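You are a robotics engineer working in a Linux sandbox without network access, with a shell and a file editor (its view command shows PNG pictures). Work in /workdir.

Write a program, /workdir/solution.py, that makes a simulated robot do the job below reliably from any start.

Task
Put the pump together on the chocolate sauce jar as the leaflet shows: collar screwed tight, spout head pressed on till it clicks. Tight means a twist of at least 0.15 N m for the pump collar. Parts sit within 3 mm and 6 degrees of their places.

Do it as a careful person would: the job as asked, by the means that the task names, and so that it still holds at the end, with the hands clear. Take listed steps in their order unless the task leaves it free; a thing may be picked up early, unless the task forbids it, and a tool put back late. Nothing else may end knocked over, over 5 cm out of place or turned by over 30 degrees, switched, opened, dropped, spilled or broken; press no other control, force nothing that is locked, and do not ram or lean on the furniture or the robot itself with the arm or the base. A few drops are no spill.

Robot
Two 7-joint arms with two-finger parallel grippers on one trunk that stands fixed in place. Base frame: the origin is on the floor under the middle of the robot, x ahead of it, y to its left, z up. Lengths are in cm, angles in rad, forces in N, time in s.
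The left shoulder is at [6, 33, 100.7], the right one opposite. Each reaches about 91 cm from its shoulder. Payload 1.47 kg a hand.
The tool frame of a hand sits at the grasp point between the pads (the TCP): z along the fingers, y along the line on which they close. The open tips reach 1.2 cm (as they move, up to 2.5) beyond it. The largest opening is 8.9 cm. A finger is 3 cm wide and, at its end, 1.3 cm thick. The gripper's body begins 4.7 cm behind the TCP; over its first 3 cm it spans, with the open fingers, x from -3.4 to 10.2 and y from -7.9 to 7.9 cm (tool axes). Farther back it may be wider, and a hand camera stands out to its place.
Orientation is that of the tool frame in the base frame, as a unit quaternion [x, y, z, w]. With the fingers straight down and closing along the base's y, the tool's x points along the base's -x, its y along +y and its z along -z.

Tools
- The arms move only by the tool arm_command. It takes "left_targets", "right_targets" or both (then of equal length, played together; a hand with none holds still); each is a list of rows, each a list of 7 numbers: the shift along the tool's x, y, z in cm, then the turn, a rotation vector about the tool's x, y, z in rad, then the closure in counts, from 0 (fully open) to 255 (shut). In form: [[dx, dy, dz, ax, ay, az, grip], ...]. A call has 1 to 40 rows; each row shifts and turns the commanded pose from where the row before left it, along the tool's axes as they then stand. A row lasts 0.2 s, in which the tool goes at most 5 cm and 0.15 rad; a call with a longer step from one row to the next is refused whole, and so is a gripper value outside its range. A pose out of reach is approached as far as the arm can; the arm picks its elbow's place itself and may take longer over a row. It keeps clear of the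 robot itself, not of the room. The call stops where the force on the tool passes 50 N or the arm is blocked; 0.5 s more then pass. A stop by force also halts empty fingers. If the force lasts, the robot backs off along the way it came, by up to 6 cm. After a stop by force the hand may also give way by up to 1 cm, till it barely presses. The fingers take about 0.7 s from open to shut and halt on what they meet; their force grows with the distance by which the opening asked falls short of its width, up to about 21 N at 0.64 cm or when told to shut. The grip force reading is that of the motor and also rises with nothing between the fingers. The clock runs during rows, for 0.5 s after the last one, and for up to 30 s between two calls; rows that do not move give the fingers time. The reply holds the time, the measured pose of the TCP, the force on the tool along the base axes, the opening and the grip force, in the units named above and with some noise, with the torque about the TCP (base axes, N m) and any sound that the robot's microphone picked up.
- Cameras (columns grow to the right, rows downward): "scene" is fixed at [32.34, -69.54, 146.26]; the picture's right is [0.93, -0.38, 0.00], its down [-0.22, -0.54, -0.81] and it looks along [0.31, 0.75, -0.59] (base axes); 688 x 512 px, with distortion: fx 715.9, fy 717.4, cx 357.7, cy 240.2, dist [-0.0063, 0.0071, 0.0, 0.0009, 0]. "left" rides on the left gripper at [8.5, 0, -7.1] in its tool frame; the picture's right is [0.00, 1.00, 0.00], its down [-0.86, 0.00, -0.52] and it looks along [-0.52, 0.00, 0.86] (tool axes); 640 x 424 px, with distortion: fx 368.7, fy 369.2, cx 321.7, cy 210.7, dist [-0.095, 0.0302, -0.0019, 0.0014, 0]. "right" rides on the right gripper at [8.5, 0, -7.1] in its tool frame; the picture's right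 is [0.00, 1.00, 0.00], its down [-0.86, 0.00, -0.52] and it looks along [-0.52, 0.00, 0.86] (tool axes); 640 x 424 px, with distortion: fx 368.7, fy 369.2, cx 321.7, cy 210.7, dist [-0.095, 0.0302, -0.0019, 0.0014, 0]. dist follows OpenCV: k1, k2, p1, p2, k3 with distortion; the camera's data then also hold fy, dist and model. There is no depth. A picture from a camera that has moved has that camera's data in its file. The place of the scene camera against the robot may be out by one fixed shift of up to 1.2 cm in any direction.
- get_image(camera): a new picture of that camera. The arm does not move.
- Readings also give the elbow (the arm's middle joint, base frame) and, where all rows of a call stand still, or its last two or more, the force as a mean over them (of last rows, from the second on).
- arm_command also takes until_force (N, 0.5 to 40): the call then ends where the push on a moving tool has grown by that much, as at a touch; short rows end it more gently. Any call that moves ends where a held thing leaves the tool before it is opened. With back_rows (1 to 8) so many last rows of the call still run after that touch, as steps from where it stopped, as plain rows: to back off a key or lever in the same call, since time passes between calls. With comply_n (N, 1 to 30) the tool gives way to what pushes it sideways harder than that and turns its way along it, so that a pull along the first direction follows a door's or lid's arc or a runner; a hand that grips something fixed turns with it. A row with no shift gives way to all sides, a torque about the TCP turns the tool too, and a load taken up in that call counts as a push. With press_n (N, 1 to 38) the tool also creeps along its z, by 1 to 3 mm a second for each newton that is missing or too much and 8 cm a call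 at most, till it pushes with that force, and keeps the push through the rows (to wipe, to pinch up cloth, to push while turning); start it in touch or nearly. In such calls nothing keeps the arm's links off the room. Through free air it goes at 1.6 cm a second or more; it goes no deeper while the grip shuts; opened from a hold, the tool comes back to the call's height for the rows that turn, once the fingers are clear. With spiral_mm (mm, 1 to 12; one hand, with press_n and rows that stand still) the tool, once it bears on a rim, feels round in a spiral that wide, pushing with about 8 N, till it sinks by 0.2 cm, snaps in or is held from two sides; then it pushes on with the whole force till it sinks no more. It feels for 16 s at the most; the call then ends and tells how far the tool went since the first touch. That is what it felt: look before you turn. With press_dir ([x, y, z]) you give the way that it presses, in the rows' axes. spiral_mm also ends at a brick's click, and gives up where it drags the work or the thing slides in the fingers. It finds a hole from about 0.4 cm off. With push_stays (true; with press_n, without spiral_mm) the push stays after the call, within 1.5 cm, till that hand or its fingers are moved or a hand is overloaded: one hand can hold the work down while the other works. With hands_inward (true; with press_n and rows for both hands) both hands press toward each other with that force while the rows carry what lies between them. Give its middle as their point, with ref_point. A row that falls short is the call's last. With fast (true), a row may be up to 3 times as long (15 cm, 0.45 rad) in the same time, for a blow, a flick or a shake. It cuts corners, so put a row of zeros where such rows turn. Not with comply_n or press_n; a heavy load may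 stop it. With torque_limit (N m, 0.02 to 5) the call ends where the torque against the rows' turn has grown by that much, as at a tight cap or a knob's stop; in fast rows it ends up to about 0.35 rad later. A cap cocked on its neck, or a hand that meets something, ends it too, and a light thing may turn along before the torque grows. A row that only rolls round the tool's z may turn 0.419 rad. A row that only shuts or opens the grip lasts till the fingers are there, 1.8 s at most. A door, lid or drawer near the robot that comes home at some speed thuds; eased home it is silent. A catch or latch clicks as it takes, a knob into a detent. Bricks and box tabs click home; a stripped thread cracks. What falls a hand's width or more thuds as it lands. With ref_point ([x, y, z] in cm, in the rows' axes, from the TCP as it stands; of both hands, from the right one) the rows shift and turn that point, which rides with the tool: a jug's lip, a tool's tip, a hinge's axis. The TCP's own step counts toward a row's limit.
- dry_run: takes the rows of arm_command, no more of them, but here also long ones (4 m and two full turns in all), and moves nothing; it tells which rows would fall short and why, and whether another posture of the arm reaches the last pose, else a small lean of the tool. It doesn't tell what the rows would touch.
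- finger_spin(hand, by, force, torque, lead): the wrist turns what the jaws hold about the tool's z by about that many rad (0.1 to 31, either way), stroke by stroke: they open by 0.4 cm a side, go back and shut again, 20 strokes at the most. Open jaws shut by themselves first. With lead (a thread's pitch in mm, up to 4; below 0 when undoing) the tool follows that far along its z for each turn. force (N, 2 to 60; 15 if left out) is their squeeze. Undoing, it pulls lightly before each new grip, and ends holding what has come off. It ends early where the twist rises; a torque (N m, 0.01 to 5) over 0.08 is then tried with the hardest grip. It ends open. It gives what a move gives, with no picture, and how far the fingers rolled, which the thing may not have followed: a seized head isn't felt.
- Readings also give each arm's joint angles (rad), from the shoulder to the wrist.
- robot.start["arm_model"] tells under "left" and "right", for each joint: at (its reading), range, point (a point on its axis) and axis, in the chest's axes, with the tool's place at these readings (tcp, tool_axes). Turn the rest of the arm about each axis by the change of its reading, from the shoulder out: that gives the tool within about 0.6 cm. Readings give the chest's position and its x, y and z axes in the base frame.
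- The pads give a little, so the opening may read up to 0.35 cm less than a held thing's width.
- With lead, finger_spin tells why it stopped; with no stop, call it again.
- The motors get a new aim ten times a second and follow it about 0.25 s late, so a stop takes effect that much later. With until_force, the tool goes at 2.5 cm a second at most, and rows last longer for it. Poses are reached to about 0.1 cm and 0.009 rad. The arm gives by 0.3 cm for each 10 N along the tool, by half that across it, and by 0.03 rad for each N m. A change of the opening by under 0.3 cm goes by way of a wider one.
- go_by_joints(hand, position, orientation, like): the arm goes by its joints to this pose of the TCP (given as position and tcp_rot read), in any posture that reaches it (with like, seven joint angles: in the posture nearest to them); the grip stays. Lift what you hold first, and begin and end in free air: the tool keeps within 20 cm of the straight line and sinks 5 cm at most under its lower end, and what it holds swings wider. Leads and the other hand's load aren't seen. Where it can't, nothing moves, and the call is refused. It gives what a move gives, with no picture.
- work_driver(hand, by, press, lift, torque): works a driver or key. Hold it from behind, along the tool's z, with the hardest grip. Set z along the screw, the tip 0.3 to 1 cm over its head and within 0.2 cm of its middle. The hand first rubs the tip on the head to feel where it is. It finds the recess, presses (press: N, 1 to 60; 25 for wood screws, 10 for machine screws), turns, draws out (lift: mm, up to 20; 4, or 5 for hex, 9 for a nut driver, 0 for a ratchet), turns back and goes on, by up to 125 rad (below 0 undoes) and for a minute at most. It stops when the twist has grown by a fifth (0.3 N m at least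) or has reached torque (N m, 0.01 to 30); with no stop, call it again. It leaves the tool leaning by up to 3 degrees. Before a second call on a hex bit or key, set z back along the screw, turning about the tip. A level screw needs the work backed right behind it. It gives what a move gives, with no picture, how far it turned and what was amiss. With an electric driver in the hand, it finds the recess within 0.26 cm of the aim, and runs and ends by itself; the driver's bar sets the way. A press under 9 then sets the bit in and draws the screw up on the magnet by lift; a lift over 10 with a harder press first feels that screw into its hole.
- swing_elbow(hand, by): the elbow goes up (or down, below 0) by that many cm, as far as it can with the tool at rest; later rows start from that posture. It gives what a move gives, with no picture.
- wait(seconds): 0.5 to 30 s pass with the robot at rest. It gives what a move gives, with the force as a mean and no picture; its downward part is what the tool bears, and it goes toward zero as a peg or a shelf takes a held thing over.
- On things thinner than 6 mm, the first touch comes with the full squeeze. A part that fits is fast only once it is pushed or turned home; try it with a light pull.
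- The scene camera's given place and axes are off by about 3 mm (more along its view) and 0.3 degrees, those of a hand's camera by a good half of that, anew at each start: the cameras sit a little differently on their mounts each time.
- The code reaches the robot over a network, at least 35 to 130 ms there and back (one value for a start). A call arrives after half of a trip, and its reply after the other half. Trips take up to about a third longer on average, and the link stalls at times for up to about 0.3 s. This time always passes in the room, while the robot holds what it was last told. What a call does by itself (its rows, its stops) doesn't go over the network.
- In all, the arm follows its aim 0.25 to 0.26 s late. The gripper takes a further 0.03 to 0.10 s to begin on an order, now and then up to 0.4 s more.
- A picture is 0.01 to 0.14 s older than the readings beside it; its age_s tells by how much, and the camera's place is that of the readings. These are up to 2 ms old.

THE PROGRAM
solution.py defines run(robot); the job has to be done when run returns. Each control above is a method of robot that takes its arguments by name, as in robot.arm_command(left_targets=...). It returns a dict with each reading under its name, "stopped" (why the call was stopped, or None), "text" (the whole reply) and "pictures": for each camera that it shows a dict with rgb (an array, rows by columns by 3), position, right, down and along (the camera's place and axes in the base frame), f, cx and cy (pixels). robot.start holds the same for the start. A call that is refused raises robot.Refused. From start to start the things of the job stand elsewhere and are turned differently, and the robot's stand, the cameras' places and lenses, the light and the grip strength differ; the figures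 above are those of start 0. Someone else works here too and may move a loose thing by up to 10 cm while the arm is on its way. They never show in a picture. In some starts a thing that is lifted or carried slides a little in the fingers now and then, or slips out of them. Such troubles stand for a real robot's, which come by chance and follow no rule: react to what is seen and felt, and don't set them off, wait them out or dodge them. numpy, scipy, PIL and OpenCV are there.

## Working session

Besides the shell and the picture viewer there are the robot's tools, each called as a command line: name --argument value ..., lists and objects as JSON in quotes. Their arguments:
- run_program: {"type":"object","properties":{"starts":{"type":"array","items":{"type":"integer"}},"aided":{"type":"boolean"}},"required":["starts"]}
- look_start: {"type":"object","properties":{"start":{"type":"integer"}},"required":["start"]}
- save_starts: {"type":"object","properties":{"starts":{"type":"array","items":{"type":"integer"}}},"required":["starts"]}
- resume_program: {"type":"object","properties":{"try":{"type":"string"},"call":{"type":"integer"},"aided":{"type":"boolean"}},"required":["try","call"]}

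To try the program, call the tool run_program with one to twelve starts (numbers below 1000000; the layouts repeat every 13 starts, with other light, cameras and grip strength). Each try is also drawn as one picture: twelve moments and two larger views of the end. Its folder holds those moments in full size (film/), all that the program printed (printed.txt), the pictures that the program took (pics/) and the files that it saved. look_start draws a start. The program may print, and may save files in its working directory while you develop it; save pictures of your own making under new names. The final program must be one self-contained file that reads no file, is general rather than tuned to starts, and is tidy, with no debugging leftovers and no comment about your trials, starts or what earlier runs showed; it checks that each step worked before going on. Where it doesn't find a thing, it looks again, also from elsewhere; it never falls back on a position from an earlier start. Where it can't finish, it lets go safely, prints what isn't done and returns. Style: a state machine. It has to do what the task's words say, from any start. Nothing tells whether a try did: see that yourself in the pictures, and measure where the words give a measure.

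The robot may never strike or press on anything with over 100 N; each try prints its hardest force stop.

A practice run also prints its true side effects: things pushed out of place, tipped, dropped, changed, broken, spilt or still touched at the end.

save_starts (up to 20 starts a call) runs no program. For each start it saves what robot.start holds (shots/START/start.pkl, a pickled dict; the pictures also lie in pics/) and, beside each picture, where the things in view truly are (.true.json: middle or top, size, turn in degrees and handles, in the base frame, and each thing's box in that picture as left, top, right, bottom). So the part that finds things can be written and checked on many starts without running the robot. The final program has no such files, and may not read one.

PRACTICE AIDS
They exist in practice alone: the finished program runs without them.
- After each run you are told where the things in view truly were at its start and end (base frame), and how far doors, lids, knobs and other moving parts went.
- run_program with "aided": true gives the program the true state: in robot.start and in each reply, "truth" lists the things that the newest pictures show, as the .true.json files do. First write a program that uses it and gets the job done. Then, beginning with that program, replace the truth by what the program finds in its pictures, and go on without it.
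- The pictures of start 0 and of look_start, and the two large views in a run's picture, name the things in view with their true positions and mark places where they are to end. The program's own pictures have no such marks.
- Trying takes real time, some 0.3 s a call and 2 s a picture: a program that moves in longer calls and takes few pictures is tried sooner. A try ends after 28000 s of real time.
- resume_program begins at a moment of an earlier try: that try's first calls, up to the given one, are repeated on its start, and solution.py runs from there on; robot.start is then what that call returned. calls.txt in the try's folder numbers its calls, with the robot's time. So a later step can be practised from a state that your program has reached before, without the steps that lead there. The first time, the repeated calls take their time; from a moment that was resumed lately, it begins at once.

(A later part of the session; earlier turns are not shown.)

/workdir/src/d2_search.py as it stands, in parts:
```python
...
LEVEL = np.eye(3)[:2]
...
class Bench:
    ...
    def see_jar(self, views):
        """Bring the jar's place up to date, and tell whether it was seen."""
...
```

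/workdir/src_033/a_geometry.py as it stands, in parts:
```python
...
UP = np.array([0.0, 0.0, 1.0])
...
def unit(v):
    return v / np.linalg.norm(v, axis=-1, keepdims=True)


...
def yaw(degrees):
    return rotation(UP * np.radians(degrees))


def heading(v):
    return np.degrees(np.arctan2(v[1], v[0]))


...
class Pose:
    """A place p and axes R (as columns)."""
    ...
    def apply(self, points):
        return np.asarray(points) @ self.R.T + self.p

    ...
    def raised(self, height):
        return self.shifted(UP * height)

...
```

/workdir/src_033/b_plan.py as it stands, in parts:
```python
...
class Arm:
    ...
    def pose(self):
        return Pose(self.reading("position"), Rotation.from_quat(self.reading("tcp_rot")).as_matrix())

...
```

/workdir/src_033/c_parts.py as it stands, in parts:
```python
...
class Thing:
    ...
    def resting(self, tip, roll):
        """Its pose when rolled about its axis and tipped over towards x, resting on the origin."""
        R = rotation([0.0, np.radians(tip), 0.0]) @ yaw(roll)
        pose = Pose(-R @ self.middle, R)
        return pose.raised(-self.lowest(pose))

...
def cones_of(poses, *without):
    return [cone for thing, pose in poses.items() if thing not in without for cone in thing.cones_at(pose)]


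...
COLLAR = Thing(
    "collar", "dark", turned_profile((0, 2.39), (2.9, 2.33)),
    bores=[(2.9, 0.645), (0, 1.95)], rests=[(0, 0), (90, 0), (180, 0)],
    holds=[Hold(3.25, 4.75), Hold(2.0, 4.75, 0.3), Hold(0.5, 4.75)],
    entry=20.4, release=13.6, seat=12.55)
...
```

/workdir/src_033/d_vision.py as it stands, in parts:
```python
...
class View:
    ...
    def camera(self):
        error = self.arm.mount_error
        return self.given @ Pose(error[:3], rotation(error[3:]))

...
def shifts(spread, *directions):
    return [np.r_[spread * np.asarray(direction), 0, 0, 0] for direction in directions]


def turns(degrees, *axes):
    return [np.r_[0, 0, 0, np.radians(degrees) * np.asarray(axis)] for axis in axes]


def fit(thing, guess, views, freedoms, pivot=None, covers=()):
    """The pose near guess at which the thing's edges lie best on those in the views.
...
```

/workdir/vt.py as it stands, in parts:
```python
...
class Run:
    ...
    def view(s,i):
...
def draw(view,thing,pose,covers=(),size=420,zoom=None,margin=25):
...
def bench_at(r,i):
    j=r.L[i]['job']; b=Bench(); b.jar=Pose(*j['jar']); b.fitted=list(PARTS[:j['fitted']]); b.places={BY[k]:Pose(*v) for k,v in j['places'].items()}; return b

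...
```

```bash
cd /workdir && cat src/e_job.py
```

```text
# ---------------------------------------------------------------------------
# The job
# ---------------------------------------------------------------------------

SURVEY_SPOTS = ((-16, 19, 0), (-6, 14, -15), (-20, 33, -25))  # left hand's x and y from the jar, and azimuth
FEELING_PATTERN = ((0, 0), (0.22, 0), (-0.22, 0), (0, 0.22), (0, -0.22))
LOOK_HEIGHT = 7.0
TOUCH_FORCE = 4
HOLD_DOWN_FORCE = 14  # keeps the loose jar from turning along with the collar
CLICK_FORCE = 18
TIGHT_TORQUE = 0.22
SPOUT_TOLERANCE = 2.5
TURNING_TILT = 44
AWKWARD_COST = 7.5
MOST_VISITS = 14


class State(enum.Enum):
    SURVEY = "find the jar and the parts"
    CALIBRATE = "calibrate the cameras on the jar"
    PICK = "take it"
    MAKE_ROOM = "make room to take it"
    CARRY = "carry it to the jar"
    ALIGN = "line it up"
    INSERT = "set it in"
    PRESS = "press it on till it clicks"
    CHECK = "see it in its place"
    SCREW = "screw it tight"
    AIM = "turn the spout to the label"
    PUT_DOWN = "put it down to take it anew"
    BACK_OFF = "move freely"
    DONE = "finish"


class Stuck(Exception):
    """The job cannot go on."""


class Job:
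    """The state machine. Each state is a method that returns the next state."""

    def __init__(self, robot):
        readings = dict(robot.start)
        self.arms = [Arm(robot, hand, readings) for hand in HANDS]
        self.arms[0].other, self.arms[1].other = self.arms[::-1]
        self.arm = self.arms[0]  # the arm at work
        self.bench = Bench()
        self.visits = Counter()
        self.failures = []  # tool poses of grasps that came to nothing
        self.calibrated = self.tight = False
        self.turn = self.mouth = None  # how the held part is turned over the pump, and where it is to enter

    def run(self):
        state = State.SURVEY
        try:
            while state is not State.DONE:
                state = self.step(state)
        except Stuck as reason:
            missing = ", ".join(part.name for part in PARTS[len(self.bench.fitted):])
            print(f"Not fitted: {missing}. {reason}")
        for action in (self.put_down, *(partial(self.park, arm) for arm in self.arms)):
            try:
                action()
            except (Dropped, Blocked):
                self.back_off()

    def step(self, state):
        self.visits[state, self.bench.part] += 1
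        if self.tries(state) > MOST_VISITS:
            raise Stuck(f"At the {self.bench.part.name}, could not {state.value}.")
        try:
            return getattr(self, state.name.lower())()
        except (Dropped, Blocked):
            return State.BACK_OFF

    def tries(self, state):
        return self.visits[state, self.bench.part]

    # -- moving and looking ------------------------------------------------

    @property
    def middle(self):
        """The jar's foot; until the jar is found, a point at table height in front of the robot."""
        return self.bench.jar.p if self.bench.jar else self.arm.model.shoulder * [1, 0, 1] + [66, 0, -26]

    def go(self, arm, *poses):
        unknown = Obstacles(self.middle[2] + 12, self.middle[0] + 18, [])
        return arm.travel(list(poses), self.bench.obstacles() if self.bench.jar else unknown)

    def park(self, arm):
        pose = Pose([42, arm.side * 42, self.middle[2] + 32], tool_axes(0, 30))
        if not arm.pose.is_near(pose, 2, 10):
            self.go(arm, pose)

    def view_of_pump(self, arm, azimuth, tilt, height, distance):
        """A picture centred on the pump's axis at that height, or None if the arm cannot get there."""
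        R = tool_axes(azimuth, tilt)
        if not self.go(arm, Pose(self.middle + UP * height - R @ (CAMERA_PLACE + CAMERA_LOOK * distance), R)):
            return None
        arm.grip(FULL_OPENING)
        return arm.look()

    def inspect(self, tilt, height, outward, attempt):
        """A picture that shows the jar, from another side with each attempt, or None."""
        sides = [(arm, turn) for turn in (outward, outward + 20, -20) for arm in (self.arm, self.arm.other)]
        for arm, turn in sides[(attempt - 1) % len(sides):]:
            self.park(arm.other)
            view = self.view_of_pump(arm, facing(arm, self.bench) - arm.side * turn, tilt, height, 24)
            if view and self.bench.see_jar([view]):
                return view
        return None

    def views_from_above(self, x, y, azimuth):
        views, waiting = [], [arm for arm in self.arms if not arm.load]
        for arm in waiting * 2:
            pose = Pose(self.middle + [x, arm.side * y, 31], tool_axes(arm.side * azimuth, 40))
            if arm in waiting and self.go(arm, pose):
                waiting.remove(arm)
                arm.grip(FULL_OPENING)
                views.append(arm.look())
            elif arm in waiting:
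                self.park(arm.other)
        return views

    def holding(self, height, place):
        """The tool pose that holds the part upright over that place, that high above the jar's foot."""
        return Pose([*place[:2], self.bench.floor + height], yaw(self.turn)) @ self.arm.load.held.inverse()

    @property
    def held_height(self):
        return (self.arm.pose @ self.arm.load.held).p[2] - self.bench.floor

    # -- states ------------------------------------------------------------

    def survey(self):
        """Look over the board, from one spot after another until everything is found."""
        bench, views, seen = self.bench, [], False
        if self.arm.load:
            self.park(self.arm)
        else:
            bench.in_the_way = None
        loose = [part for part in (BARREL, COLLAR, HEAD, PLUNGER, SPRING)
                 if part not in bench.fitted and not (self.arm.load and part is bench.part)]
        for spot in np.roll(SURVEY_SPOTS, 1 - self.tries(State.SURVEY), 0):
            views += self.views_from_above(*spot)
            bench.jar = bench.jar or find_jar(views)
            seen = bench.jar and bench.see_jar(views)
            if seen:
                bench.see_label(views)
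                loose = [part for part in loose if not bench.see_loose(part, views)]
                if not loose:
                    break
        if not seen:
            return State.SURVEY
        bench.see_stands(views)
        if not self.calibrated:
            return State.CALIBRATE
        return State.CARRY if self.arm.load else State.CHECK if bench.part in loose else State.PICK

    def calibrate(self):
        bench, fits = self.bench, []
        for arm in self.arms[::-1]:
            self.park(arm.other)
            views = [self.view_of_pump(arm, facing(arm, bench) + turn, tilt, NECK_TOP, 21)
                     for turn, tilt in ((-35, 45), (35, 45), (0, 75))]
            good = [one for view in views if view
                    if (one := fit(JAR, bench.jar, [view], shifts(0.5, *LEVEL, UP))).good]
            if len(good) < 2:
                return State.SURVEY
            fits += good
        floor = bench.floor
        bench.jar = calibrate(bench.jar, fits, self.arms)
        bench.places = {part: pose.raised(bench.floor - floor) for part, pose in bench.places.items()}
        self.calibrated = True
        return State.PICK

    def pick(self):
        bench, part = self.bench, self.bench.part
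        if part not in bench.places:
            return State.SURVEY
        expected, grasps = bench.places[part], best_grasps(self.arms, bench, self.failures)
        if not grasps or grasps[0].cost > AWKWARD_COST + 1.5 * self.tries(State.MAKE_ROOM):
            return State.MAKE_ROOM
        for grasp in grasps[:8]:
            tool = grasp.tool(expected)
            self.park(grasp.arm.other)
            grasp.arm.grip(grasp.opening)
            if self.go(grasp.arm, tool.lifted(LOOK_HEIGHT), tool):
                break
            self.failures.append(tool)
        else:
            return State.SURVEY
        arm = self.arm = grasp.arm
        if not bench.see_loose(part, [arm.look()]):
            self.failures.append(tool)
            return State.SURVEY
        pose = bench.places[part]
        if not pose.is_near(expected, 1.2, 12):
            return State.PICK

        tool = grasp.tool(pose)
        arm.reach(tool.lifted(LOOK_HEIGHT - 1))
        if not arm.move(tool, step=1.0, until_force=TOUCH_FORCE + 1)["stopped"]:
            arm.settle(tool, 0.2)
        if arm.pose.is_near(tool, 0.4, 3):
            arm.grip(0)
        if arm.closure < 255 or not arm.grips(grasp.width):
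            self.failures.append(tool)
            arm.grip(grasp.opening)
            arm.reach(tool.lifted(LOOK_HEIGHT))
            return State.SURVEY
        held = part.right_way_up(arm.pose.inverse() @ bench.places.pop(part))
        held = held.turned(rotation(np.cross(held.axis, held.axis * [1, 0, 1])), np.zeros(3))
        arm.load = Load(part, Pose(held.p * [1, 0, 1], held.R), arm.opening, unit(tool.R[2] * [1, 0, 1]))
        arm.move(arm.aim.lifted(4.5), step=1.0)
        return State.CARRY

    def make_room(self):
        """Shove a part that is hard to take to a better spot; failing that, take its nearest neighbour away."""
        bench = self.bench
        for arm, start, end in best_nudges(self.arms, bench)[:10]:
            self.park(arm.other)
            arm.grip(0)
            if self.go(arm, start.raised(LOOK_HEIGHT), start, end):
                arm.move(start, end, step=0.6, until_force=TOUCH_FORCE + 1)
                arm.move(arm.aim.shifted(unit(start.p - end.p) * 0.7), arm.aim.raised(LOOK_HEIGHT))
                return State.SURVEY
        distances = {part: np.linalg.norm(pose.p - bench.places[bench.part].p) for part, pose in bench.places.items()}
        bench.in_the_way = min((part for part in distances if 0 < distances[part] < 15), key=distances.get, default=None)
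        return State.PICK if bench.in_the_way else State.SURVEY

    def carry(self):
        """Bring the part to a spot from which its hand's camera sees the pump."""
        arm, bench, entry = self.arm, self.bench, self.bench.part.entry
        if bench.in_the_way or not (arm.grips(arm.load.width) and can_fit(bench, [arm.load.held], arm.load.width)[0]):
            return State.PUT_DOWN
        jar = bench.jar.p
        for _, self.turn in placements(arm, bench, arm.load.held):
            over = self.holding(entry + 2.5, jar)
            aside = over.shifted(yaw(over.azimuth) @ [-5.5, 3.5 * arm.side, 1.5])
            if self.go(arm, aside, over, self.holding(min(entry - 4, bench.part.release), jar)):
                return State.ALIGN
            self.park(arm.other)
        return State.PUT_DOWN

    def align(self):
        """Measure the pump's mouth and the held part with both cameras, a quarter turn apart."""
        arm, bench, part = self.arm, self.bench, self.bench.part
        aside = arm.look()
        bench.see_jar([aside])
        jar = bench.jar.p
        over = self.holding(part.entry + 1.2, jar)
        if np.linalg.norm(over.p - arm.pose.p) > 10:
            return State.CARRY
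        if arm.move(over.raised(1.3), over, step=1.0, still=1, until_force=TOUCH_FORCE + 1)["stopped"]:
            arm.move(arm.aim.raised(2.5), still=1)
        across = []
        for turn in (90, 70, 50, 110):
            if view := self.view_of_pump(arm.other, over.azimuth + arm.side * turn, 88, part.entry, 25):
                across.append(view)
                break
        if not bench.see_jar([aside, *across]):
            return State.SURVEY
        if np.linalg.norm(bench.jar.p - jar) > 1.0:
            return State.CARRY
        before, held = arm.load.held, bench.see_in_hand(arm, [arm.look(), *across])
        arm.load.held = held or before
        if not (held and held.is_near(before, 1.0, 8) and arm.grips(arm.load.width)):
            arm.move(arm.aim.raised(3.0))
            return State.CARRY if held else State.PUT_DOWN
        self.mouth = bench.see_rod_tip([aside, *across]) if PLUNGER in bench.fitted else bench.jar.p
        return State.INSERT

    def lower(self, place, start, enough, goal):
        """Lower the part from start to goal, feeling round the place if it stops before it is low enough."""
        arm = self.arm
        for offset in FEELING_PATTERN:
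            spot = place + yaw(arm.aim.azimuth) @ [*offset, 0]
            arm.reach(self.holding(start, spot), 0.12)
            arm.move(self.holding(goal, spot), step=0.3, until_force=TOUCH_FORCE)
            if self.held_height < enough:
                return True
            arm.move(arm.aim.raised(start - self.held_height), step=0.8)
        return False

    def lowest_height(self):
        """How far the held part can be lowered into the pump before the hand or the arm would touch anything."""
        arm, bench = self.arm, self.bench
        heights = np.arange(bench.part.entry, bench.part.seat - 0.4, -0.1)
        tools = [self.holding(height, bench.jar.p) for height in heights]
        links = arm.model.link_spheres(arm.model.follow(arm.q[None], tools)[0][:, 0])
        gaps = bench.obstacles().gap(np.concatenate([placed(hand_spheres(arm.opening), *stacked(tools)), links], 1))
        return heights[np.minimum.accumulate(gaps) > 0.35].min(initial=bench.part.release)

    def insert(self):
        arm, bench, part = self.arm, self.bench, self.bench.part
        start, jar = part.entry + 0.7, bench.jar.p
        if part is HEAD:
            if self.lower(self.mouth, start, part.entry - 0.3, part.seat):
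                return State.PRESS
        elif part is COLLAR:
            if (self.lower(self.mouth, start, part.entry - 3.4, part.entry - 4)
                    and self.lower(jar, FLANGE_TOP + 0.6, NECK_TOP, part.seat)):
                return self.leave_on_pump()
        else:
            lowest = self.lowest_height()
            if self.lower(jar, start, min(lowest + 0.8, part.release + 0.2), lowest):
                return self.leave_on_pump()
        return self.withdraw()

    def leave_on_pump(self):
        self.bench.places[self.bench.part] = Pose(self.bench.jar.p + UP * self.bench.part.seat, yaw(self.turn))
        self.arm.let_go()
        return State.CHECK

    def withdraw(self):
        """Lift the part off the pump, to line it up again or, every third time, to take it anew."""
        arm = self.arm
        arm.move(arm.aim.raised(self.bench.part.entry + 2.5 - self.held_height), step=1.0)
        return State.CARRY if self.tries(State.INSERT) % 3 else State.PUT_DOWN

    def press(self):
        arm = self.arm
        reply = arm.move(still=12, press_n=CLICK_FORCE, press_dir=(arm.pose.R.T @ -UP).tolist())
        if "snap" not in reply["text"]:
            before = arm.pose
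            if not arm.move(before.raised(3.0), step=0.3, until_force=TOUCH_FORCE)["stopped"]:
                return self.withdraw()
            arm.move(before, step=0.5, until_force=TOUCH_FORCE)
        return self.leave_on_pump()

    def check(self):
        """See whether the part is on the pump, and how well it sits."""
        bench, part = self.bench, self.bench.part
        tilt, height = (41, SPRING.seat) if part is SPRING else (75, NECK_TOP)
        view = self.inspect(tilt, height, 35 if part is HEAD else 0, self.tries(State.CHECK))
        bench.places.pop(part, None)
        pose = view and (bench.see_spring_in_barrel(view) if part is SPRING else bench.see_on_pump(part, view))
        if not pose:
            return State.SURVEY
        proud = pose.p[2] - bench.floor - part.seat
        if part is COLLAR and proud < THREAD_LENGTH + 0.5 and (proud > 0.3 or not self.tight):
            bench.places[part] = pose
            return State.SCREW
        if proud > 0.4:
            bench.places[part] = pose
            return State.PICK
        if part is HEAD:
            bench.places[part] = pose
            return State.AIM if bench.see_label([view]) else State.CHECK
        bench.fitted.append(part)
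        return State.PICK

    def around(self, hold, height, azimuth):
        """The tool pose for a hold on a part that stands on the pump at that height."""
        return Pose(self.bench.jar.p + UP * (height + hold.height), tool_axes(azimuth, TURNING_TILT))

    def approach(self, arm, hold, height, start, end):
        """Bring the open hand round the part on the pump, able to turn it from start to end."""
        sweep = [self.around(hold, height, azimuth) for azimuth in np.linspace(start, end, 3)]
        self.park(arm.other)
        arm.grip(hold.width + 1.9)
        if not self.go(arm, sweep[0].raised(LOOK_HEIGHT), *sweep):
            return False
        self.arm = arm
        if arm.move(sweep[0], step=1.0, until_force=TOUCH_FORCE + 1)["stopped"]:
            raise Blocked("the fingers met the pump")
        return True

    def close_on(self, hold, height, azimuth):
        self.arm.settle(self.around(hold, height, azimuth), 0.2)
        self.arm.grip(0)
        if not self.arm.grips(hold.width):
            raise Blocked("the part is not between the fingers")

    def screw(self):
        """Turn the collar down by strokes: briskly while the thread runs free, then slowly, holding the jar down."""
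        bench, hold = self.bench, COLLAR.holds[0]
        height = bench.places[COLLAR].p[2] - bench.floor
        free = THREAD_LENGTH / THREAD_PITCH * 360 - 80 if height > COLLAR.seat + 0.6 else 0
        if not any(self.approach(arm, hold, height, facing(arm, bench) + 45, facing(arm, bench) - 45)
                   for arm in (self.arm, self.arm.other)):
            return State.CHECK
        arm, start, stops = self.arm, facing(self.arm, bench) + 45, 0
        for stroke in range(26):
            arm.grip(hold.width + 1.9)
            arm.move(arm.aim.raised(1.5), self.around(hold, height + 1.5, start), still=1)
            if stroke % 3 == 0:
                bench.see_jar([arm.look()])
            self.close_on(hold, height, start)
            if free > 5:
                turn = min(free, 90)
                reply = arm.move(self.around(hold, height - turn / 360 * THREAD_PITCH, start - turn),
                                 turn=0.1, torque_limit=0.13)
                free = 0 if reply["stopped"] else free - turn
            else:
                press = {"press_n": HOLD_DOWN_FORCE, "press_dir": (arm.pose.R.T @ -UP).tolist()}
                arm.move(still=5, push_stays=True, **press)
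                turn, pace = (12, 0.012) if stops else (68, 0.03)
                reply = arm.move(arm.aim.turned(yaw(-turn), arm.aim.p), turn=pace, torque_limit=TIGHT_TORQUE, **press)
                stops = stops + 1 if reply["stopped"] else 0
            height = max(COLLAR.seat, height - wrap(start - arm.pose.azimuth) / 360 * THREAD_PITCH)
            self.tight = stops == 2
            if self.tight:
                break
        arm.let_go(LOOK_HEIGHT)
        return State.CHECK

    def aim(self):
        """Turn the head on the pump by one stroke, unless its spout points to the label's middle."""
        bench, hold = self.bench, HEAD.holds[0]
        view = self.inspect(38, HEAD.seat, 0, 1)
        pose = view and bench.see_on_pump(HEAD, view)
        if not pose:
            return State.CHECK
        bench.places[HEAD] = pose
        spout = heading(pose.R[:, 0])
        error = wrap(heading(bench.jar.R[:, 0]) - spout)
        if abs(error) < SPOUT_TOLERANCE:
            bench.fitted.append(HEAD)
            return State.DONE
        strokes = [(abs(start + error - end) + (abs(start - ahead) + abs(end - ahead)) / 8 + 6 * (arm is not self.arm),
                    arm, start, end)
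                   for arm in self.arms for ahead in [facing(arm, bench)]
                   for start in ahead + np.arange(-60, 61, 5) if not 30 < abs(wrap(start - spout)) < 135
                   for end in [np.clip(start + error, ahead - 60, ahead + 60)] if end != start]
        for _, arm, start, end in sorted(strokes, key=lambda stroke: stroke[0])[:20]:
            if self.approach(arm, hold, HEAD.seat, start, end):
                self.close_on(hold, HEAD.seat, start)
                arm.move(self.around(hold, HEAD.seat, end), turn=0.1, still=1, torque_limit=0.12)
                arm.let_go()
                break
        return State.AIM

    def put_down(self):
        """Set a held part down on a free spot of the board; failing a route, on what is below it."""
        arm = self.arm
        if arm.load:
            self.park(arm.other)
            goal = next((tool for tool in set_downs(arm, self.bench)[:12] if self.go(arm, tool.raised(5.0), tool)),
                        arm.aim.raised(self.bench.floor - arm.aim.p[2]))
            arm.move(goal.raised(-0.2), step=0.5, until_force=TOUCH_FORCE)
            arm.let_go()
        return State.SURVEY

    def back_off(self):
        """After a stop or a drop: open a hand that has no load, and lift the hands clear."""
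        for arm in self.arms:
            with suppress(Dropped, Blocked):
                if arm.closure == 255 and not arm.load:
                    arm.grip(arm.opening + 2.0)
                arm.move(arm.aim.raised(np.clip(self.middle[2] + 28 - arm.aim.p[2], 0.5, 6.0)), until_force=15)
        return State.CARRY if self.arm.load else State.CHECK if self.calibrated else State.SURVEY


def run(robot):
    Job(robot).run()
```

```bash
cd /workdir && cat vt.py && cat dev.py | head -120
```

```text
# offline harness for the vision code
import sys,pickle,time,glob
sys.path.insert(0,'/workdir')
exec(''.join(open('/workdir/src/'+f).read() for f in('a_geometry.py','b_plan.py','c_parts.py','d_vision.py','d2_search.py','d3_choice.py')))
from mont import load,mont
np.set_printoptions(precision=2,suppress=True,linewidth=200)
TN={'barrel':'pump barrel','spring':'pump spring','plunger':'pump plunger','collar':'pump collar','spout head':'spout head'}
def true_pose(t,part):
    if part is JAR: return Pose([*t['centre'][:2],74.8],yaw(t['yaw']-90))
    R=yaw(t['yaw']-90)@rotation([0,np.radians(t['tilt']),0]) if t['tilt']>15 else yaw(t['yaw']-90)
    return Pose(np.array(t['centre'])-R@[2.2 if part is HEAD else 0,0,(2 if part is SPRING else part.length/2)],R)
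BY={p.name:p for p in PARTS}
class FA:
    def __init__(s,hand): s.hand=hand; s.mount_error=np.zeros(6); s.load=None
class Run:
    def __init__(s,d):
        s.d=d if '/' in str(d) else f'/workdir/runs/026_start{d}'; s.L=load(s.d); s.arms={h:FA(h) for h in HANDS}; s.arms['left'].other=s.arms['right']; s.arms['right'].other=s.arms['left']; s.c={}
    def idx(s,*tags): return [i for i,p in enumerate(s.L) if p['tag'] in tags]
    def tool(s,i,h=None):
        p=s.L[i]; h=h or p['cam']; return Pose(p['state'][h+'_position'],Rotation.from_quat(p['state'][h+'_tcp_rot']).as_matrix())
    def view(s,i):
        if i not in s.c:
            p=s.L[i]
            for h,a in s.arms.items(): a.pose=s.tool(i,h); a.opening=p['state'][h+'_width']
            if 'job' in p:
                for h,a in s.arms.items():
                    a.mount_error=p['job']['mount'][h]; l=p['job']['loads'].get(h); a.load=l and Load(BY[l[0]],Pose(*l[1]),l[2],None)
            s.c[i]=View(s.arms[p['cam']],p); s.c[i].rgb=p['rgb']
        return s.c[i]
    def true(s,i,part): return true_pose(s.L[i]['truth'][TN.get(part.name,'chocolate sauce jar')],part)
def draw(view,thing,pose,covers=(),size=420,zoom=None,margin=25):
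    t=Trace(view,thing,pose,covers,4); im=view.rgb.copy(); im=(255*(im/255.)**.7).astype(np.uint8); im[~view.free,2]=170
    px=t.pixels if len(t.pixels) else view.project(pose.p)[None]
    c=(px.min(0)+px.max(0))/2; z=zoom or size/((px.max(0)-px.min(0)).max()+2*margin)
    out=cv2.warpAffine(im,np.array([[z,0,size/2-z*c[0]],[0,z,size/2-z*c[1]]]),(size,size),flags=cv2.INTER_CUBIC)
    if len(t.pixels):
        f,st=t.peaks()
        for p,o,g in zip(px,t.outline,(np.abs(f)<1.6)&(st>.2)): cv2.circle(out,tuple(np.round(((p-c)*z+size/2)*8).astype(int)),8,((0,255,0) if o else (0,200,255)) if g else ((255,0,0) if o else (255,0,255)),-1,shift=3)
    return out
X,Y,Z=np.eye(3)
def shape_report(thing,items):
    """items: (view,pose,covers). Per rim: dh, dr suggested by the residuals."""
    D={}
    for v,P,cov in items:
        t=Trace(v,thing,P,cov,5)
        if not len(t.points): continue
        f,st=t.peaks(); L=t.points; rad=np.hypot(L[:,0],L[:,1]); e=L*[1,1,0]/rad[:,None]
        d=lambda q:((v.project(P.apply(L+.01*q))-t.pixels)*t.normals).sum(1)*100
        Jh,Jr=d(UP),d(e); keys={(round(c[k][2],3),round(c[2+k],3)) for c in thing.cones for k in(0,1) if c[k][0]==0}|set(thing.bores)
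        for j in range(len(L)):
            k=(round(L[j,2],3),round(rad[j],3))
            if k not in keys: k=('line',round(rad[j],3)) if any(abs(rad[j]-q[1])<1e-3 for q in keys) else None
            if k: D.setdefault(k,[]).append((Jh[j],Jr[j],f[j],st[j],t.outline[j]))
    for k,a in sorted(D.items(),key=str):
        a=np.array(a); x=np.zeros(2)
        for _ in range(8):
            w=a[:,3]/(1+(a[:,2]-a[:,:2]@x)**2); x=np.linalg.solve(a[:,:2].T@(a[:,:2]*w[:,None])+np.eye(2)*(50+len(a)*.3),a[:,:2].T@(w*a[:,2]))
        print('  ',thing.name,k,'n',len(a),'outline %.2f'%a[:,4].mean(),'strength %.2f'%a[:,3].mean(),'dh,dr',np.round(x,3),'mad %.2f'%np.median(np.abs(a[:,2]-a[:,:2]@x)))
def calibrated(s):
    r=Run(s); ii=r.idx('calib'); T=r.true(ii[0],JAR)
    fits=[fit(JAR,T,[r.view(i)],shifts(.5,X,Y,Z)) for i in ii]
    r.jar=calibrate(T,fits,list(r.arms.values())); r.fits=fits; r.c={}; r.T=T; return r
ALL=(2,3,4,5,7,8,9,10,11,12,13)
import os
def cached(s):
    f=f'/tmp/cal_{str(s).replace("/","_")}.pkl'
    if os.path.exists(f):
        r=Run(s); r.jar,m=pickle.load(open(f,'rb')); r.jar=Pose(*r.jar)
        for h in HANDS: r.arms[h].mount_error=m[h]
        return r
    r=calibrated(s); pickle.dump(((r.jar.p,r.jar.R),{h:a.mount_error for h,a in r.arms.items()}),open(f,'wb')); return r
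def nearpart(r,i):
    P=r.tool(i).p-7*UP; return min((p for p in PARTS if TN[p.name] in r.L[i]['seen']),key=lambda p:np.linalg.norm(r.L[i]['truth'][TN[p.name]]['centre']-P))

def lean(a,b=UP): return np.degrees(np.arccos(np.clip(unit(a)@unit(b),-1,1)))

def bench_at(r,i):
    j=r.L[i]['job']; b=Bench(); b.jar=Pose(*j['jar']); b.fitted=list(PARTS[:j['fitted']]); b.places={BY[k]:Pose(*v) for k,v in j['places'].items()}; return b

class FakeRobot:
    def __init__(s,d): s.start=pickle.load(open(d+'/log.pkl','rb'))['start']
def arms_of(r):
    R=FakeRobot(r.d); rd=dict(R.start); A=[Arm(R,h,rd) for h in HANDS]; A[0].other,A[1].other=A[::-1]; return A
def show(g,b):
    T=g.tool(b.places[b.part]); return '%s c%.1f %s t%.0f h%.1f d%.1f w%.1f o%.1f az%.0f lean%.0f side%.0f'%(g.arm.hand[0],g.cost,'FIT' if g.fits else 'put',fitting_tilt(b.part,g.held),g.held.inverse().p[2],np.hypot(*g.held.inverse().p[:2]),g.width,g.opening-g.width,T.azimuth,lean(T.axis,-UP),np.degrees(np.arcsin(T.R[2,1])))
def sketch(b,extra=(),text='',size=360,span=18,centre=None):
    c=b.places[b.part].apply(b.part.middle) if centre is None else centre; im=np.full((size,size,3),235,np.uint8); k=size/2/span
    px=lambda P:np.round(np.stack([size/2-(P[...,1]-c[1])*k,size/2-(P[...,0]-c[0])*k],-1)).astype(np.int32)
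    def cone(f,t,r0,r1,col):
        a,_=circle(unit(t-f),np.linspace(0,6.3,32)); cv2.fillConvexPoly(im,cv2.convexHull(px(np.r_[f+r0*a,t+r1*a])),col)
    for f,t,r in b.stands: cone(f,t,r,r,(190,150,90))
    for th,P in b.poses.items():
        for q in th.cones_at(P): cone(*q,(220,30,30) if th is b.part else (90,90,90))
    for S,col in extra:
        for s in S: cv2.circle(im,tuple(px(s[:3]).tolist()),max(1,int(s[3]*k)),col,1)
    cv2.putText(im,text,(3,14),0,.45,(0,0,0)); return im
import pickle, time, traceback
np.set_printoptions(precision=2,suppress=True,linewidth=220)
def lean(a,b=UP): return np.degrees(np.arccos(np.clip(unit(a)@unit(b),-1,1)))
class Spy:
    """Development wrapper: logs calls and pictures."""
    def __init__(s,robot):
        s.r=robot; s.start=robot.start; s.Refused=robot.Refused; s.log=[]; s.truth={}; s.state={}; s.n=0; s.tag=''; s.hook=HOOK; s.see(robot.start)
    def see(s,o):
        s.state.update({k:v for k,v in o.items() if k not in('pictures','text','arm_model','truth')})
        for t in o.get('truth') or []: s.truth[t['name']]=t
    def __getattr__(s,name):
        def call(**k):
            if s.hook: s.hook(name,k)
            try: o=getattr(s.r,name)(**k)
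            except s.Refused as e: print('   !! refused',name,e); raise
            if name!='dry_run': s.n+=1
            s.see(o)
            extra=[l.split('; the commanded')[0] for l in o['text'].split('\n') if not l.startswith(('left_','right_','chest','clock','left joints allow','right joints allow'))]
            if name=='get_image':
                p=dict(o['pictures'][k['camera']]); p.update(tag=s.tag,cam=k['camera'],state=dict(s.state),truth=dict(s.truth),seen=[t['name'] for t in o.get('truth') or []],call=s.n,job=snapshot()); s.log.append(p)
                inh=[]
                for h in HANDS:
                    T=Pose(s.state[h+'_position'],Rotation.from_quat(s.state[h+'_tcp_rot']).as_matrix()).inverse()
                    if s.state[h+'_gripper_force']>8: inh+=[(t['name'][-6:],T.apply(t['centre']),t['tilt']) for t in o.get('truth') or [] if t['name'][-3:] not in('ard','jar') and np.linalg.norm(T.apply(t['centre']))<5.5]
                print(f'  #{s.n} pic',len(s.log)-1,k['camera'],s.tag,*(['INHAND',*inh] if inh else []))
            elif name!='dry_run':
                h=k.get('hand') or ('left' if 'left_targets' in k else 'right')
                R=Rotation.from_quat(o[h+'_tcp_rot']).as_matrix(); opt={a:b for a,b in k.items() if a not in('left_targets','right_targets','hand','position','orientation','like','press_dir','push_stays')}
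                if name[0]=='g' and np.abs(np.array(o[h+'_joint angles'])-k['like']).max()>.15: extra.append('!! other posture')
                print(f'  #{s.n} t={o["clock"]}',name[:5],h[0],len(k.get(h+'_targets',[])),opt or '',np.array(o[h+'_position']),'az %.1f tilt %.1f'%(heading(R[:,1])+90,lean(R[:,2],-UP)),'F',o[h+'_wrist_force'],'M',o[h+'_moment'],'w',o[h+'_width'],o[h+'_gripper_force'],*(['q',np.array(o[h+'_joint angles'])] if name[0]=='g' else []),*extra)
            return o
        return call
    def save(s):
        for p in s.log: p['png']=cv2.imencode('.png',p.pop('rgb'))[1]
        pickle.dump({'log':s.log,'start':{k:v for k,v in s.start.items() if k!='pictures'}},open('log.pkl','wb'))
TN={'jar':'chocolate sauce jar','barrel':'pump barrel','spring':'pump spring','plunger':'pump plunger','collar':'pump collar','spout head':'spout head'}
SPY=None; PATH=[]; JOB=None; HOOK=None
def snapshot():
    b=JOB.bench; P=lambda p:p and (p.p,p.R)
    return dict(jar=P(b.jar),fitted=len(b.fitted),places={k.name:P(v) for k,v in b.places.items()},mount={a.hand:a.mount_error for a in JOB.arms},loads={a.hand:(a.load.part.name,P(a.load.held),a.load.width) for a in JOB.arms if a.load})
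def versus(thing,pose):
    t=SPY.truth.get(TN[thing.name])
    if not t or pose is None: return ''
    c=pose.apply([2.2 if thing is HEAD else 0,0,2 if thing is SPRING else thing.length/2])
    return 'ERR %s tilt %.0f/%s yaw %.0f/%.0f'%(c-t['centre'],lean(pose.axis),t['tilt'],heading(pose.R[:,0]),wrap(t['yaw']-90))
def watch(cls,name,report):
    f=getattr(cls,name)
    def g(self,*a,**k):
        t=time.process_time(); o=f(self,*a,**k); print('  >',name,*report(self,o,*a),'cpu %.1f'%(time.process_time()-t)); return o
    setattr(cls,name,g)
watch(Bench,'see_jar',lambda b,o,*a:(o,b.jar.p,versus(JAR,b.jar)))
watch(Bench,'see_label',lambda b,o,*a:(o,'%.1f'%heading(b.jar.R[:,0]),versus(JAR,b.jar)))
watch(Bench,'see_loose',lambda b,o,p,v:(p.name,o,b.places[p].p if o else '',versus(p,b.places.get(p))))
watch(Bench,'see_on_pump',lambda b,o,p,v:(p.name,o and 'proud %.2f'%(o.p[2]-b.floor-p.seat),versus(p,o)))
def streak(b,view):
    outward = circle(UP, np.radians(heading(b.jar.p - view.camera.p) + np.arange(-60, 61, 5)))[0]
    wall = b.jar.p + BORE_RADIUS * outward + (SPRING.seat + np.linspace(2.0, 4.2, 23))[:, None, None] * UP
    return np.percentile(sample(np.abs(view.light - cv2.GaussianBlur(view.light, (0, 0), 1.5)), view.project(wall)), 80)
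watch(Bench,'see_spring_in_barrel',lambda b,o,v:(bool(o),'%.3f'%streak(b,v)))
watch(Bench,'see_rod_tip',lambda b,o,*a:(o-b.jar.p,))
watch(Bench,'see_in_hand',lambda b,o,arm,v:('change',(arm.pose@o).p-(arm.pose@arm.load.held).p,versus(arm.load.part,arm.pose@o)) if o else ('None',))
watch(Job,'lower',lambda j,o,*a:(o,'%.2f'%j.held_height,a[1:]))
_bg=best_grasps
def best_grasps(arms,b,f):
    t=time.process_time(); G=_bg(arms,b,f); print('  > grasps',len(G),'cpu %.1f'%(time.process_time()-t))
    for g in G[:1]:
        T=g.tool(b.places[b.part]); print('  >   %s c%.1f %s t%.0f h%.1f d%.1f w%.1f o%.1f az%.0f lean%.0f side%.0f'%(g.arm.hand[0],g.cost,'FIT' if g.fits else 'put',fitting_tilt(b.part,g.held),g.held.inverse().p[2],np.hypot(*g.held.inverse().p[:2]),g.width,g.opening-g.width,T.azimuth,lean(T.axis,-UP),np.degrees(np.arcsin(T.R[2,1]))))
    return G
_go=Job.go
def go(self,arm,*p):
    o=_go(self,arm,*p)
    if not o: print('   !! no route',arm.hand,p[0].p,'az %.0f'%p[0].azimuth)
    return o
Job.go=go
_step=Job.step
def step(self,state):
    global JOB; JOB=self
    print('STATE',state.name,self.bench.part.name,'call',SPY.n); SPY.tag=state.name.lower(); PATH.append(state.name[:3].lower() if state is not State.PICK else 'PICK'+str(len(self.bench.fitted)))
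    return _step(self,state)
Job.step=step
real_run=run
def run(robot):
    global SPY
    import io,contextlib
    SPY=spy=Spy(robot); out=io.StringIO()
    try:
        with contextlib.redirect_stdout(out):
            try: real_run(spy)
            except Exception: print(traceback.format_exc()); print('CRASH')
    finally:
        spy.save(); t=out.getvalue(); open('trace.txt','w').write(t)
        print(' '.join(PATH).replace('car ali ins che','.').replace('car ali ins pre che','.'),*[l[:150] for l in t.split('\n') if l.startswith(('Not fit','CRASH'))])
```

```bash
cd /workdir && grep -n "STATE\|  >\|!!" runs/033_start35/trace.txt | cut -c1-190 | sed -n 1,200p | grep -n -A14 "SCREW" | head -60; cat t10.py; cat t12.py
```

```text
85:353:STATE SCREW collar call 269
86-366:  > see_jar True [69.5  -4.02 74.78] ERR [ 0.   -0.02  0.03] tilt 0/0 yaw 180/-180 cpu 0.2
87-383:  > see_jar True [69.57 -4.15 74.78] ERR [-0.03 -0.05  0.03] tilt 0/0 yaw 180/178 cpu 0.2
88-400:  > see_jar True [69.4  -4.31 74.78] ERR [ 0.   -0.01  0.03] tilt 0/0 yaw 180/174 cpu 0.2
89-418:  > see_jar True [69.47 -4.36 74.78] ERR [-0.03 -0.06  0.03] tilt 0/0 yaw 180/174 cpu 0.2
90-435:  > see_jar True [69.49 -4.3  74.78] ERR [-0.01  0.    0.03] tilt 0/0 yaw 180/173 cpu 0.3
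91-455:STATE CHECK collar call 365
92-473:  > see_jar True [69.56 -4.04 74.78] ERR [-0.04  0.06  0.03] tilt 0/0 yaw 180/172 cpu 0.2
93-474:  > see_on_pump collar None  cpu 0.4
94-475:STATE SURVEY collar call 382
95-488:  > see_jar True [69.54 -4.04 74.78] ERR [-0.06  0.06  0.03] tilt 0/0 yaw 180/172 cpu 0.4
96-489:  > see_label True 171.7 ERR [-0.06  0.06  0.03] tilt 0/0 yaw 172/172 cpu 0.0
97-490:  > see_loose collar False   cpu 0.0
98-491:  > see_loose spout head True [ 70.77 -21.47  74.78] ERR [-0.05  0.02  0.03] tilt 0/0 yaw 85/85 cpu 4.3
99-499:  > see_jar True [69.54 -4.03 74.78] ERR [-0.06  0.07  0.03] tilt 0/0 yaw 172/172 cpu 0.7
exec(open('/workdir/vt.py').read())
for d in sorted(glob.glob('/workdir/runs/0[23][0679]_start*'))[int(sys.argv[1])::2]:
  if not os.path.exists(d+'/log.pkl') or d[-12:]<'026' and 0: continue
  try: r=Run(d)
  except Exception: continue
  o=[]
  for i in r.idx('pick','survey','dropped'):
    L=r.L[i]
    if 'pump collar' not in L.get('seen',[]): continue
    t=L['truth']['pump collar']
    if t['centre'][2]>77 or 20<t['tilt']<160: continue
    near=np.linalg.norm(r.tool(i).p-t['centre'])<10
    if not near and t['tilt']<20: continue
    v=r.view(i); F=[fit(COLLAR,COLLAR.resting(tip,0).shifted([*t['centre'][:2],74.8]),[v],shifts(.4,*LEVEL)) for tip in (0,180)]
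    o.append('%s%d up %.2f/%.2f inv %.2f/%.2f'%('N' if near else 'F',t['tilt'],F[0].support,F[0].detail,F[1].support,F[1].detail))
  if o: print(d[-11:],' | '.join(o[:4]))
exec(open('/workdir/vt.py').read())
D={}
for d in sorted(glob.glob('/workdir/runs/03[01]_start*'))[int(sys.argv[1])::2]:
  r=Run(d); cnt=Counter()
  for i in r.idx('pick','survey','dropped'):
    L=r.L[i]
    if not L['job']['jar'] or not L['job']['mount']['left'].any(): continue
    b=bench_at(r,i)
    for part in (SPRING,PLUNGER):
      n=TN[part.name]
      if n not in L['seen'] or part not in b.places: continue
      t=L['truth'][n]
      if t['centre'][2]>79.5: continue
      near=np.linalg.norm(r.tool(i).p-t['centre'])<12; key=(part.name,near,t['tilt']>45)
      cnt[key]+=1
      if cnt[key]>3: continue
      v=r.view(i); P=b.places[part]; P=P.raised(b.floor-part.lowest(P))
      if np.linalg.norm(P.apply(part.middle)-t['centre'])>1.5: continue
      o=[]
      for rad in (.88,.85,.82):
        th=replace(SPRING,cones=turned_profile((0,rad),(3.85,rad))) if part is SPRING else part
        f=fit(th,P,[v],[*shifts(.4,*LEVEL),*(turns(6,UP) if key[2] else [])],P.apply(part.middle),cones_of(b.poses,part)); o+=[f.support,np.linalg.norm((f.pose.apply(part.middle)-t['centre'])[:2])]
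      if f.traces and len(f.traces[0].points)>20: D.setdefault(key,[]).append(o+[d[-10:],i])
pickle.dump(D,open('/tmp/D%s'%sys.argv[1],'wb'))
```

```bash
cd /workdir && sed -n 455,474p runs/033_start35/trace.txt | cut -c1-200; grep -n "STATE\|  >\|!!" runs/033_start26/trace.txt | cut -c1-170 | grep -i -n "collar" | head -50
```

```text
STATE CHECK collar call 365
  #366 t=593.6 go_by r 0  [ 64.87 -10.33  99.03] az 61.8 tilt 42.2 F [0.1, -0.8, -0.6] M [-0.01, 0.02, 0.0] w 6.69 0.1 q [-0.88  0.82  1.37  1.82 -0.3   0.66 -0.61]
  #367 t=594.9 go_by r 0  [ 60.28 -16.68 100.59] az 54.4 tilt 41.2 F [0.0, 0.6, -0.2] M [-0.04, -0.01, -0.02] w 6.69 0.1 q [-1.19  0.91  1.6   1.97 -0.41  0.79 -0.4 ]
  #368 t=596.2 go_by r 0  [ 55.73 -23.03 102.13] az 44.8 tilt 38.9 F [0.5, 0.6, 0.5] M [-0.01, -0.01, 0.01] w 6.69 0.0 q [-1.49  0.98  1.8   2.12 -0.51  0.89 -0.2 ]
  #369 t=598.1 go_by r 0  [ 51.18 -29.36 103.69] az 32.4 tilt 34.4 F [1.0, -0.4, 0.2] M [-0.04, -0.02, 0.0] w 6.69 0.2 q [-1.77  1.06  1.99  2.26 -0.64  0.99  0.01]
  #370 t=599.2 go_by r 0  [ 46.59 -35.65 105.23] az 17.4 tilt 30.0 F [0.2, 0.6, -0.4] M [0.0, -0.02, 0.0] w 6.69 0.1 q [-2.06  1.12  2.2   2.4  -0.76  1.09  0.23]
  #371 t=600.3 go_by r 0  [ 42.01 -42.01 106.81] az -0.0 tilt 30.0 F [-0.2, 0.1, 0.0] M [0.01, -0.01, -0.02] w 6.69 0.0 q [-2.34  1.17  2.41  2.52 -0.88  1.18  0.43]
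  #372 t=601.1 arm_c r 1  [ 42.05 -41.96 106.8 ] az 0.1 tilt 29.9 F [-0.8, 0.6, -0.4] M [-0.01, 0.02, 0.0] w 6.69 0.1
  #373 t=602.5 go_by l 0  [ 44.25  36.97 105.46] az -9.9 tilt 34.2 F [-0.1, 1.4, -0.1] M [-0.03, 0.02, -0.01] w 8.85 0.1 q [-2.19  1.22  2.24  2.5  -0.75  1.05  0.34]
  #374 t=603.5 go_by l 0  [ 46.45  31.85 104.08] az -18.8 tilt 45.2 F [-0.2, 0.1, 0.9] M [0.03, 0.0, -0.01] w 8.85 0.0 q [-2.1   1.22  2.08  2.54 -0.62  0.82  0.22]
  #375 t=605.4 go_by l 0  [ 48.47  26.94 102.73] az -26.3 tilt 55.1 F [-0.5, -0.2, -0.1] M [0.0, 0.03, -0.04] w 8.85 0.1 q [-2.    1.18  1.94  2.61 -0.52  0.54  0.11]
  #376 t=606.6 go_by l 0  [ 50.64  21.89 101.35] az -31.1 tilt 60.9 F [0.6, 0.3, 0.3] M [0.0, 0.01, -0.04] w 8.85 0.0 q [-1.85  1.02  1.84  2.68 -0.46  0.17  0.01]
  #377 t=607.9 go_by l 0  [ 52.79  16.9  100.06] az -34.0 tilt 65.5 F [0.3, 0.3, 1.0] M [-0.01, 0.02, 0.01] w 8.85 0.0 q [-1.61  0.76  1.72  2.71 -0.41 -0.28 -0.09]
  #378 t=609.3 go_by l 0  [54.91 11.78 98.69] az -34.1 tilt 68.9 F [-0.5, 0.3, 0.4] M [0.0, 0.01, 0.02] w 8.85 0.0 q [-1.11  0.47  1.42  2.66 -0.21 -0.69 -0.24]
  #379 t=610.7 go_by l 0  [57.07  6.79 97.33] az -32.6 tilt 71.4 F [1.0, -0.7, -0.2] M [0.0, 0.0, -0.02] w 8.85 0.0 q [-0.57  0.48  1.08  2.53  0.02 -0.86 -0.38]
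  #380 t=611.9 go_by l 0  [59.22  1.75 95.95] az -30.3 tilt 74.8 F [0.2, -0.1, 0.2] M [-0.02, 0.01, 0.02] w 8.85 0.2 q [-0.18  0.62  0.86  2.35  0.18 -1.   -0.53]
  #381 t=612.7 arm_c l 1  [59.2   1.76 95.97] az -30.3 tilt 74.8 F [-0.2, -0.6, 0.6] M [0.0, -0.03, -0.01] w 8.85 0.1
  #382 pic 37 left check
  > see_jar True [69.56 -4.04 74.78] ERR [-0.04  0.06  0.03] tilt 0/0 yaw 180/172 cpu 0.2
  > see_on_pump collar None  cpu 0.4
6:28:  > see_loose collar True [ 73.59 -24.3   74.68] ERR [-0.01  0.3  -0.07] tilt 0/0 yaw 0/-106 cpu 1.2
60:269:STATE PICK collar call 212
63:289:  > see_loose collar True [ 73.6  -24.57  74.81] ERR [0.   0.03 0.06] tilt 0/0 yaw 0/-106 cpu 0.6
64:294:STATE CARRY collar call 233
65:296:STATE BACK_OFF collar call 234
66:300:STATE CHECK collar call 237
69:312:  > see_on_pump collar None  cpu 0.4
70:313:STATE SURVEY collar call 247
73:327:  > see_loose collar True [ 62.83 -16.68  77.71] ERR [-0.07  0.12  0.06] tilt 180/180 yaw 180/104 cpu 0.5
75:329:STATE PICK collar call 258
78:342:  > see_loose collar True [ 62.85 -16.61  77.71] ERR [-0.05  0.19  0.06] tilt 180/180 yaw 180/104 cpu 1.0
79:348:STATE CARRY collar call 273
80:349:STATE PUT_DOWN collar call 273
81:354:STATE SURVEY collar call 277
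84:367:  > see_loose collar True [ 61.5  -17.57  77.2 ] ERR [0.01 0.12 0.  ] tilt 90/90 yaw -123/60 cpu 0.4
86:369:STATE PICK collar call 287
89:376:  > see_loose collar True [ 61.39 -17.56  77.2 ] ERR [-0.09  0.12  0.  ] tilt 90/90 yaw -123/60 cpu 0.9
90:381:STATE CARRY collar call 295
91:383:STATE ALIGN collar call 296
96:399:STATE INSERT collar call 307
99:425:STATE CARRY collar call 330
100:427:STATE ALIGN collar call 331
105:437:STATE INSERT collar call 336
108:460:STATE CARRY collar call 356
109:462:STATE ALIGN collar call 357
114:472:STATE INSERT collar call 362
117:497:STATE PUT_DOWN collar call 384
118:515:STATE SURVEY collar call 401
121:528:  > see_loose collar True [ 60.3  -18.98  77.71] ERR [-0.    0.02  0.06] tilt 180/180 yaw 180/105 cpu 0.5
123:530:STATE PICK collar call 411
126:542:  > see_loose collar True [ 60.28 -18.91  77.71] ERR [-0.02  0.09  0.06] tilt 180/180 yaw 180/105 cpu 1.0
127:548:STATE CARRY collar call 425
128:549:STATE PUT_DOWN collar call 425
129:554:STATE SURVEY collar call 429
132:567:  > see_loose collar True [ 59.8  -20.24  77.2 ] ERR [-0.05  0.1   0.1 ] tilt 90/90 yaw 59/-120 cpu 0.4
134:569:STATE PICK collar call 439
137:576:  > see_loose collar True [ 59.98 -20.13  77.2 ] ERR [0.13 0.21 0.1 ] tilt 90/90 yaw 59/-120 cpu 0.7
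138:582:STATE CARRY collar call 448
139:584:STATE ALIGN collar call 449
144:600:STATE INSERT collar call 460
147:611:STATE CHECK collar call 468
149:622:  > see_on_pump collar proud 0.86 ERR [ 0.    0.01 -0.03] tilt 0/0 yaw 0/136 cpu 0.1
150:623:STATE SCREW collar call 477
156:716:STATE CHECK collar call 564
158:721:  > see_on_pump collar proud -0.01 ERR [ 0.11  0.11 -0.  ] tilt 0/0 yaw 0/119 cpu 0.2
```

```bash
cd /workdir && cat > t13.py <<'E'
exec(open('/workdir/vt.py').read())
r=Run('/workdir/runs/033_start26')
ims=[]
for i,L in enumerate(r.L):
    t=L['truth'].get('pump collar')
    if t and 60<t['tilt']<120 and L['tag'] in('pick','survey') and 'pump collar' in L['seen']:
        v=r.view(i); b=bench_at(r,i)
        # both directions
        best=None
        for a in range(0,360,15):
            P=Pose([*t['centre'][:2],b.floor],yaw(a))@COLLAR.resting(90,0)
            f=fit(COLLAR,P,[v],shifts(.4,*LEVEL)+turns(6,UP),P.apply(COLLAR.middle))
            if best is None or f.support>best.support: best=f
        P=best.pose; Q=P@Pose(UP*COLLAR.length,np.diag([-1.,1,-1]))
        g=fit(COLLAR,Q,[v],shifts(.2,*LEVEL)+turns(3,UP),Q.apply(COLLAR.middle))
        print(i,L['tag'],L['cam'],t['yaw'],'axis %.0f'%heading(P.axis),'%.2f %.2f'%(best.support,best.detail),'flip %.2f %.2f'%(g.support,g.detail),'face cos %.2f'%(unit(v.camera.p-P.apply(COLLAR.middle))@P.axis))
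        ims+= [draw(v,COLLAR,P,size=300),draw(v,COLLAR,g.pose,size=300)]
r=Run('/workdir/runs/033_start35'); v=r.view(37); b=bench_at(r,37); b.see_jar([v])
P=b.jar.raised(COLLAR.seat); f=fit(COLLAR,P,[v],shifts(.4,UP)+shifts(.15,v.camera.R[:,0]),covers=cones_of(b.poses,COLLAR)); print(f.support,f.detail,f.pose.p-P.p)
ims.append(draw(v,COLLAR,f.pose,cones_of(b.poses,COLLAR),size=300))
while len(ims)%4: ims.append(ims[0]*0)
cv2.imwrite('v/a.png',np.vstack([np.hstack(ims[k:k+4]) for k in range(0,len(ims),4)])[...,::-1])
E
python3 t13.py
```

```text
31 survey left 150.0 axis 57 1.00 0.08 flip 0.24 0.75 face cos 0.62
32 survey right 150.0 axis 60 1.00 1.00 flip 1.00 0.83 face cos 0.29
33 pick right 150.0 axis 59 0.80 0.96 flip 0.65 0.38 face cos -0.87
46 survey left -30.0 axis 0 0.00 0.00 flip 0.00 0.00 face cos -0.09
47 survey right -30.0 axis -121 0.99 0.00 flip 1.00 0.00 face cos -0.06
48 pick right -30.0 axis -121 0.83 0.09 flip 0.58 0.70 face cos -0.80
0.5540540540540541 1.0 [-0.01 -0.01 -0.01]
```

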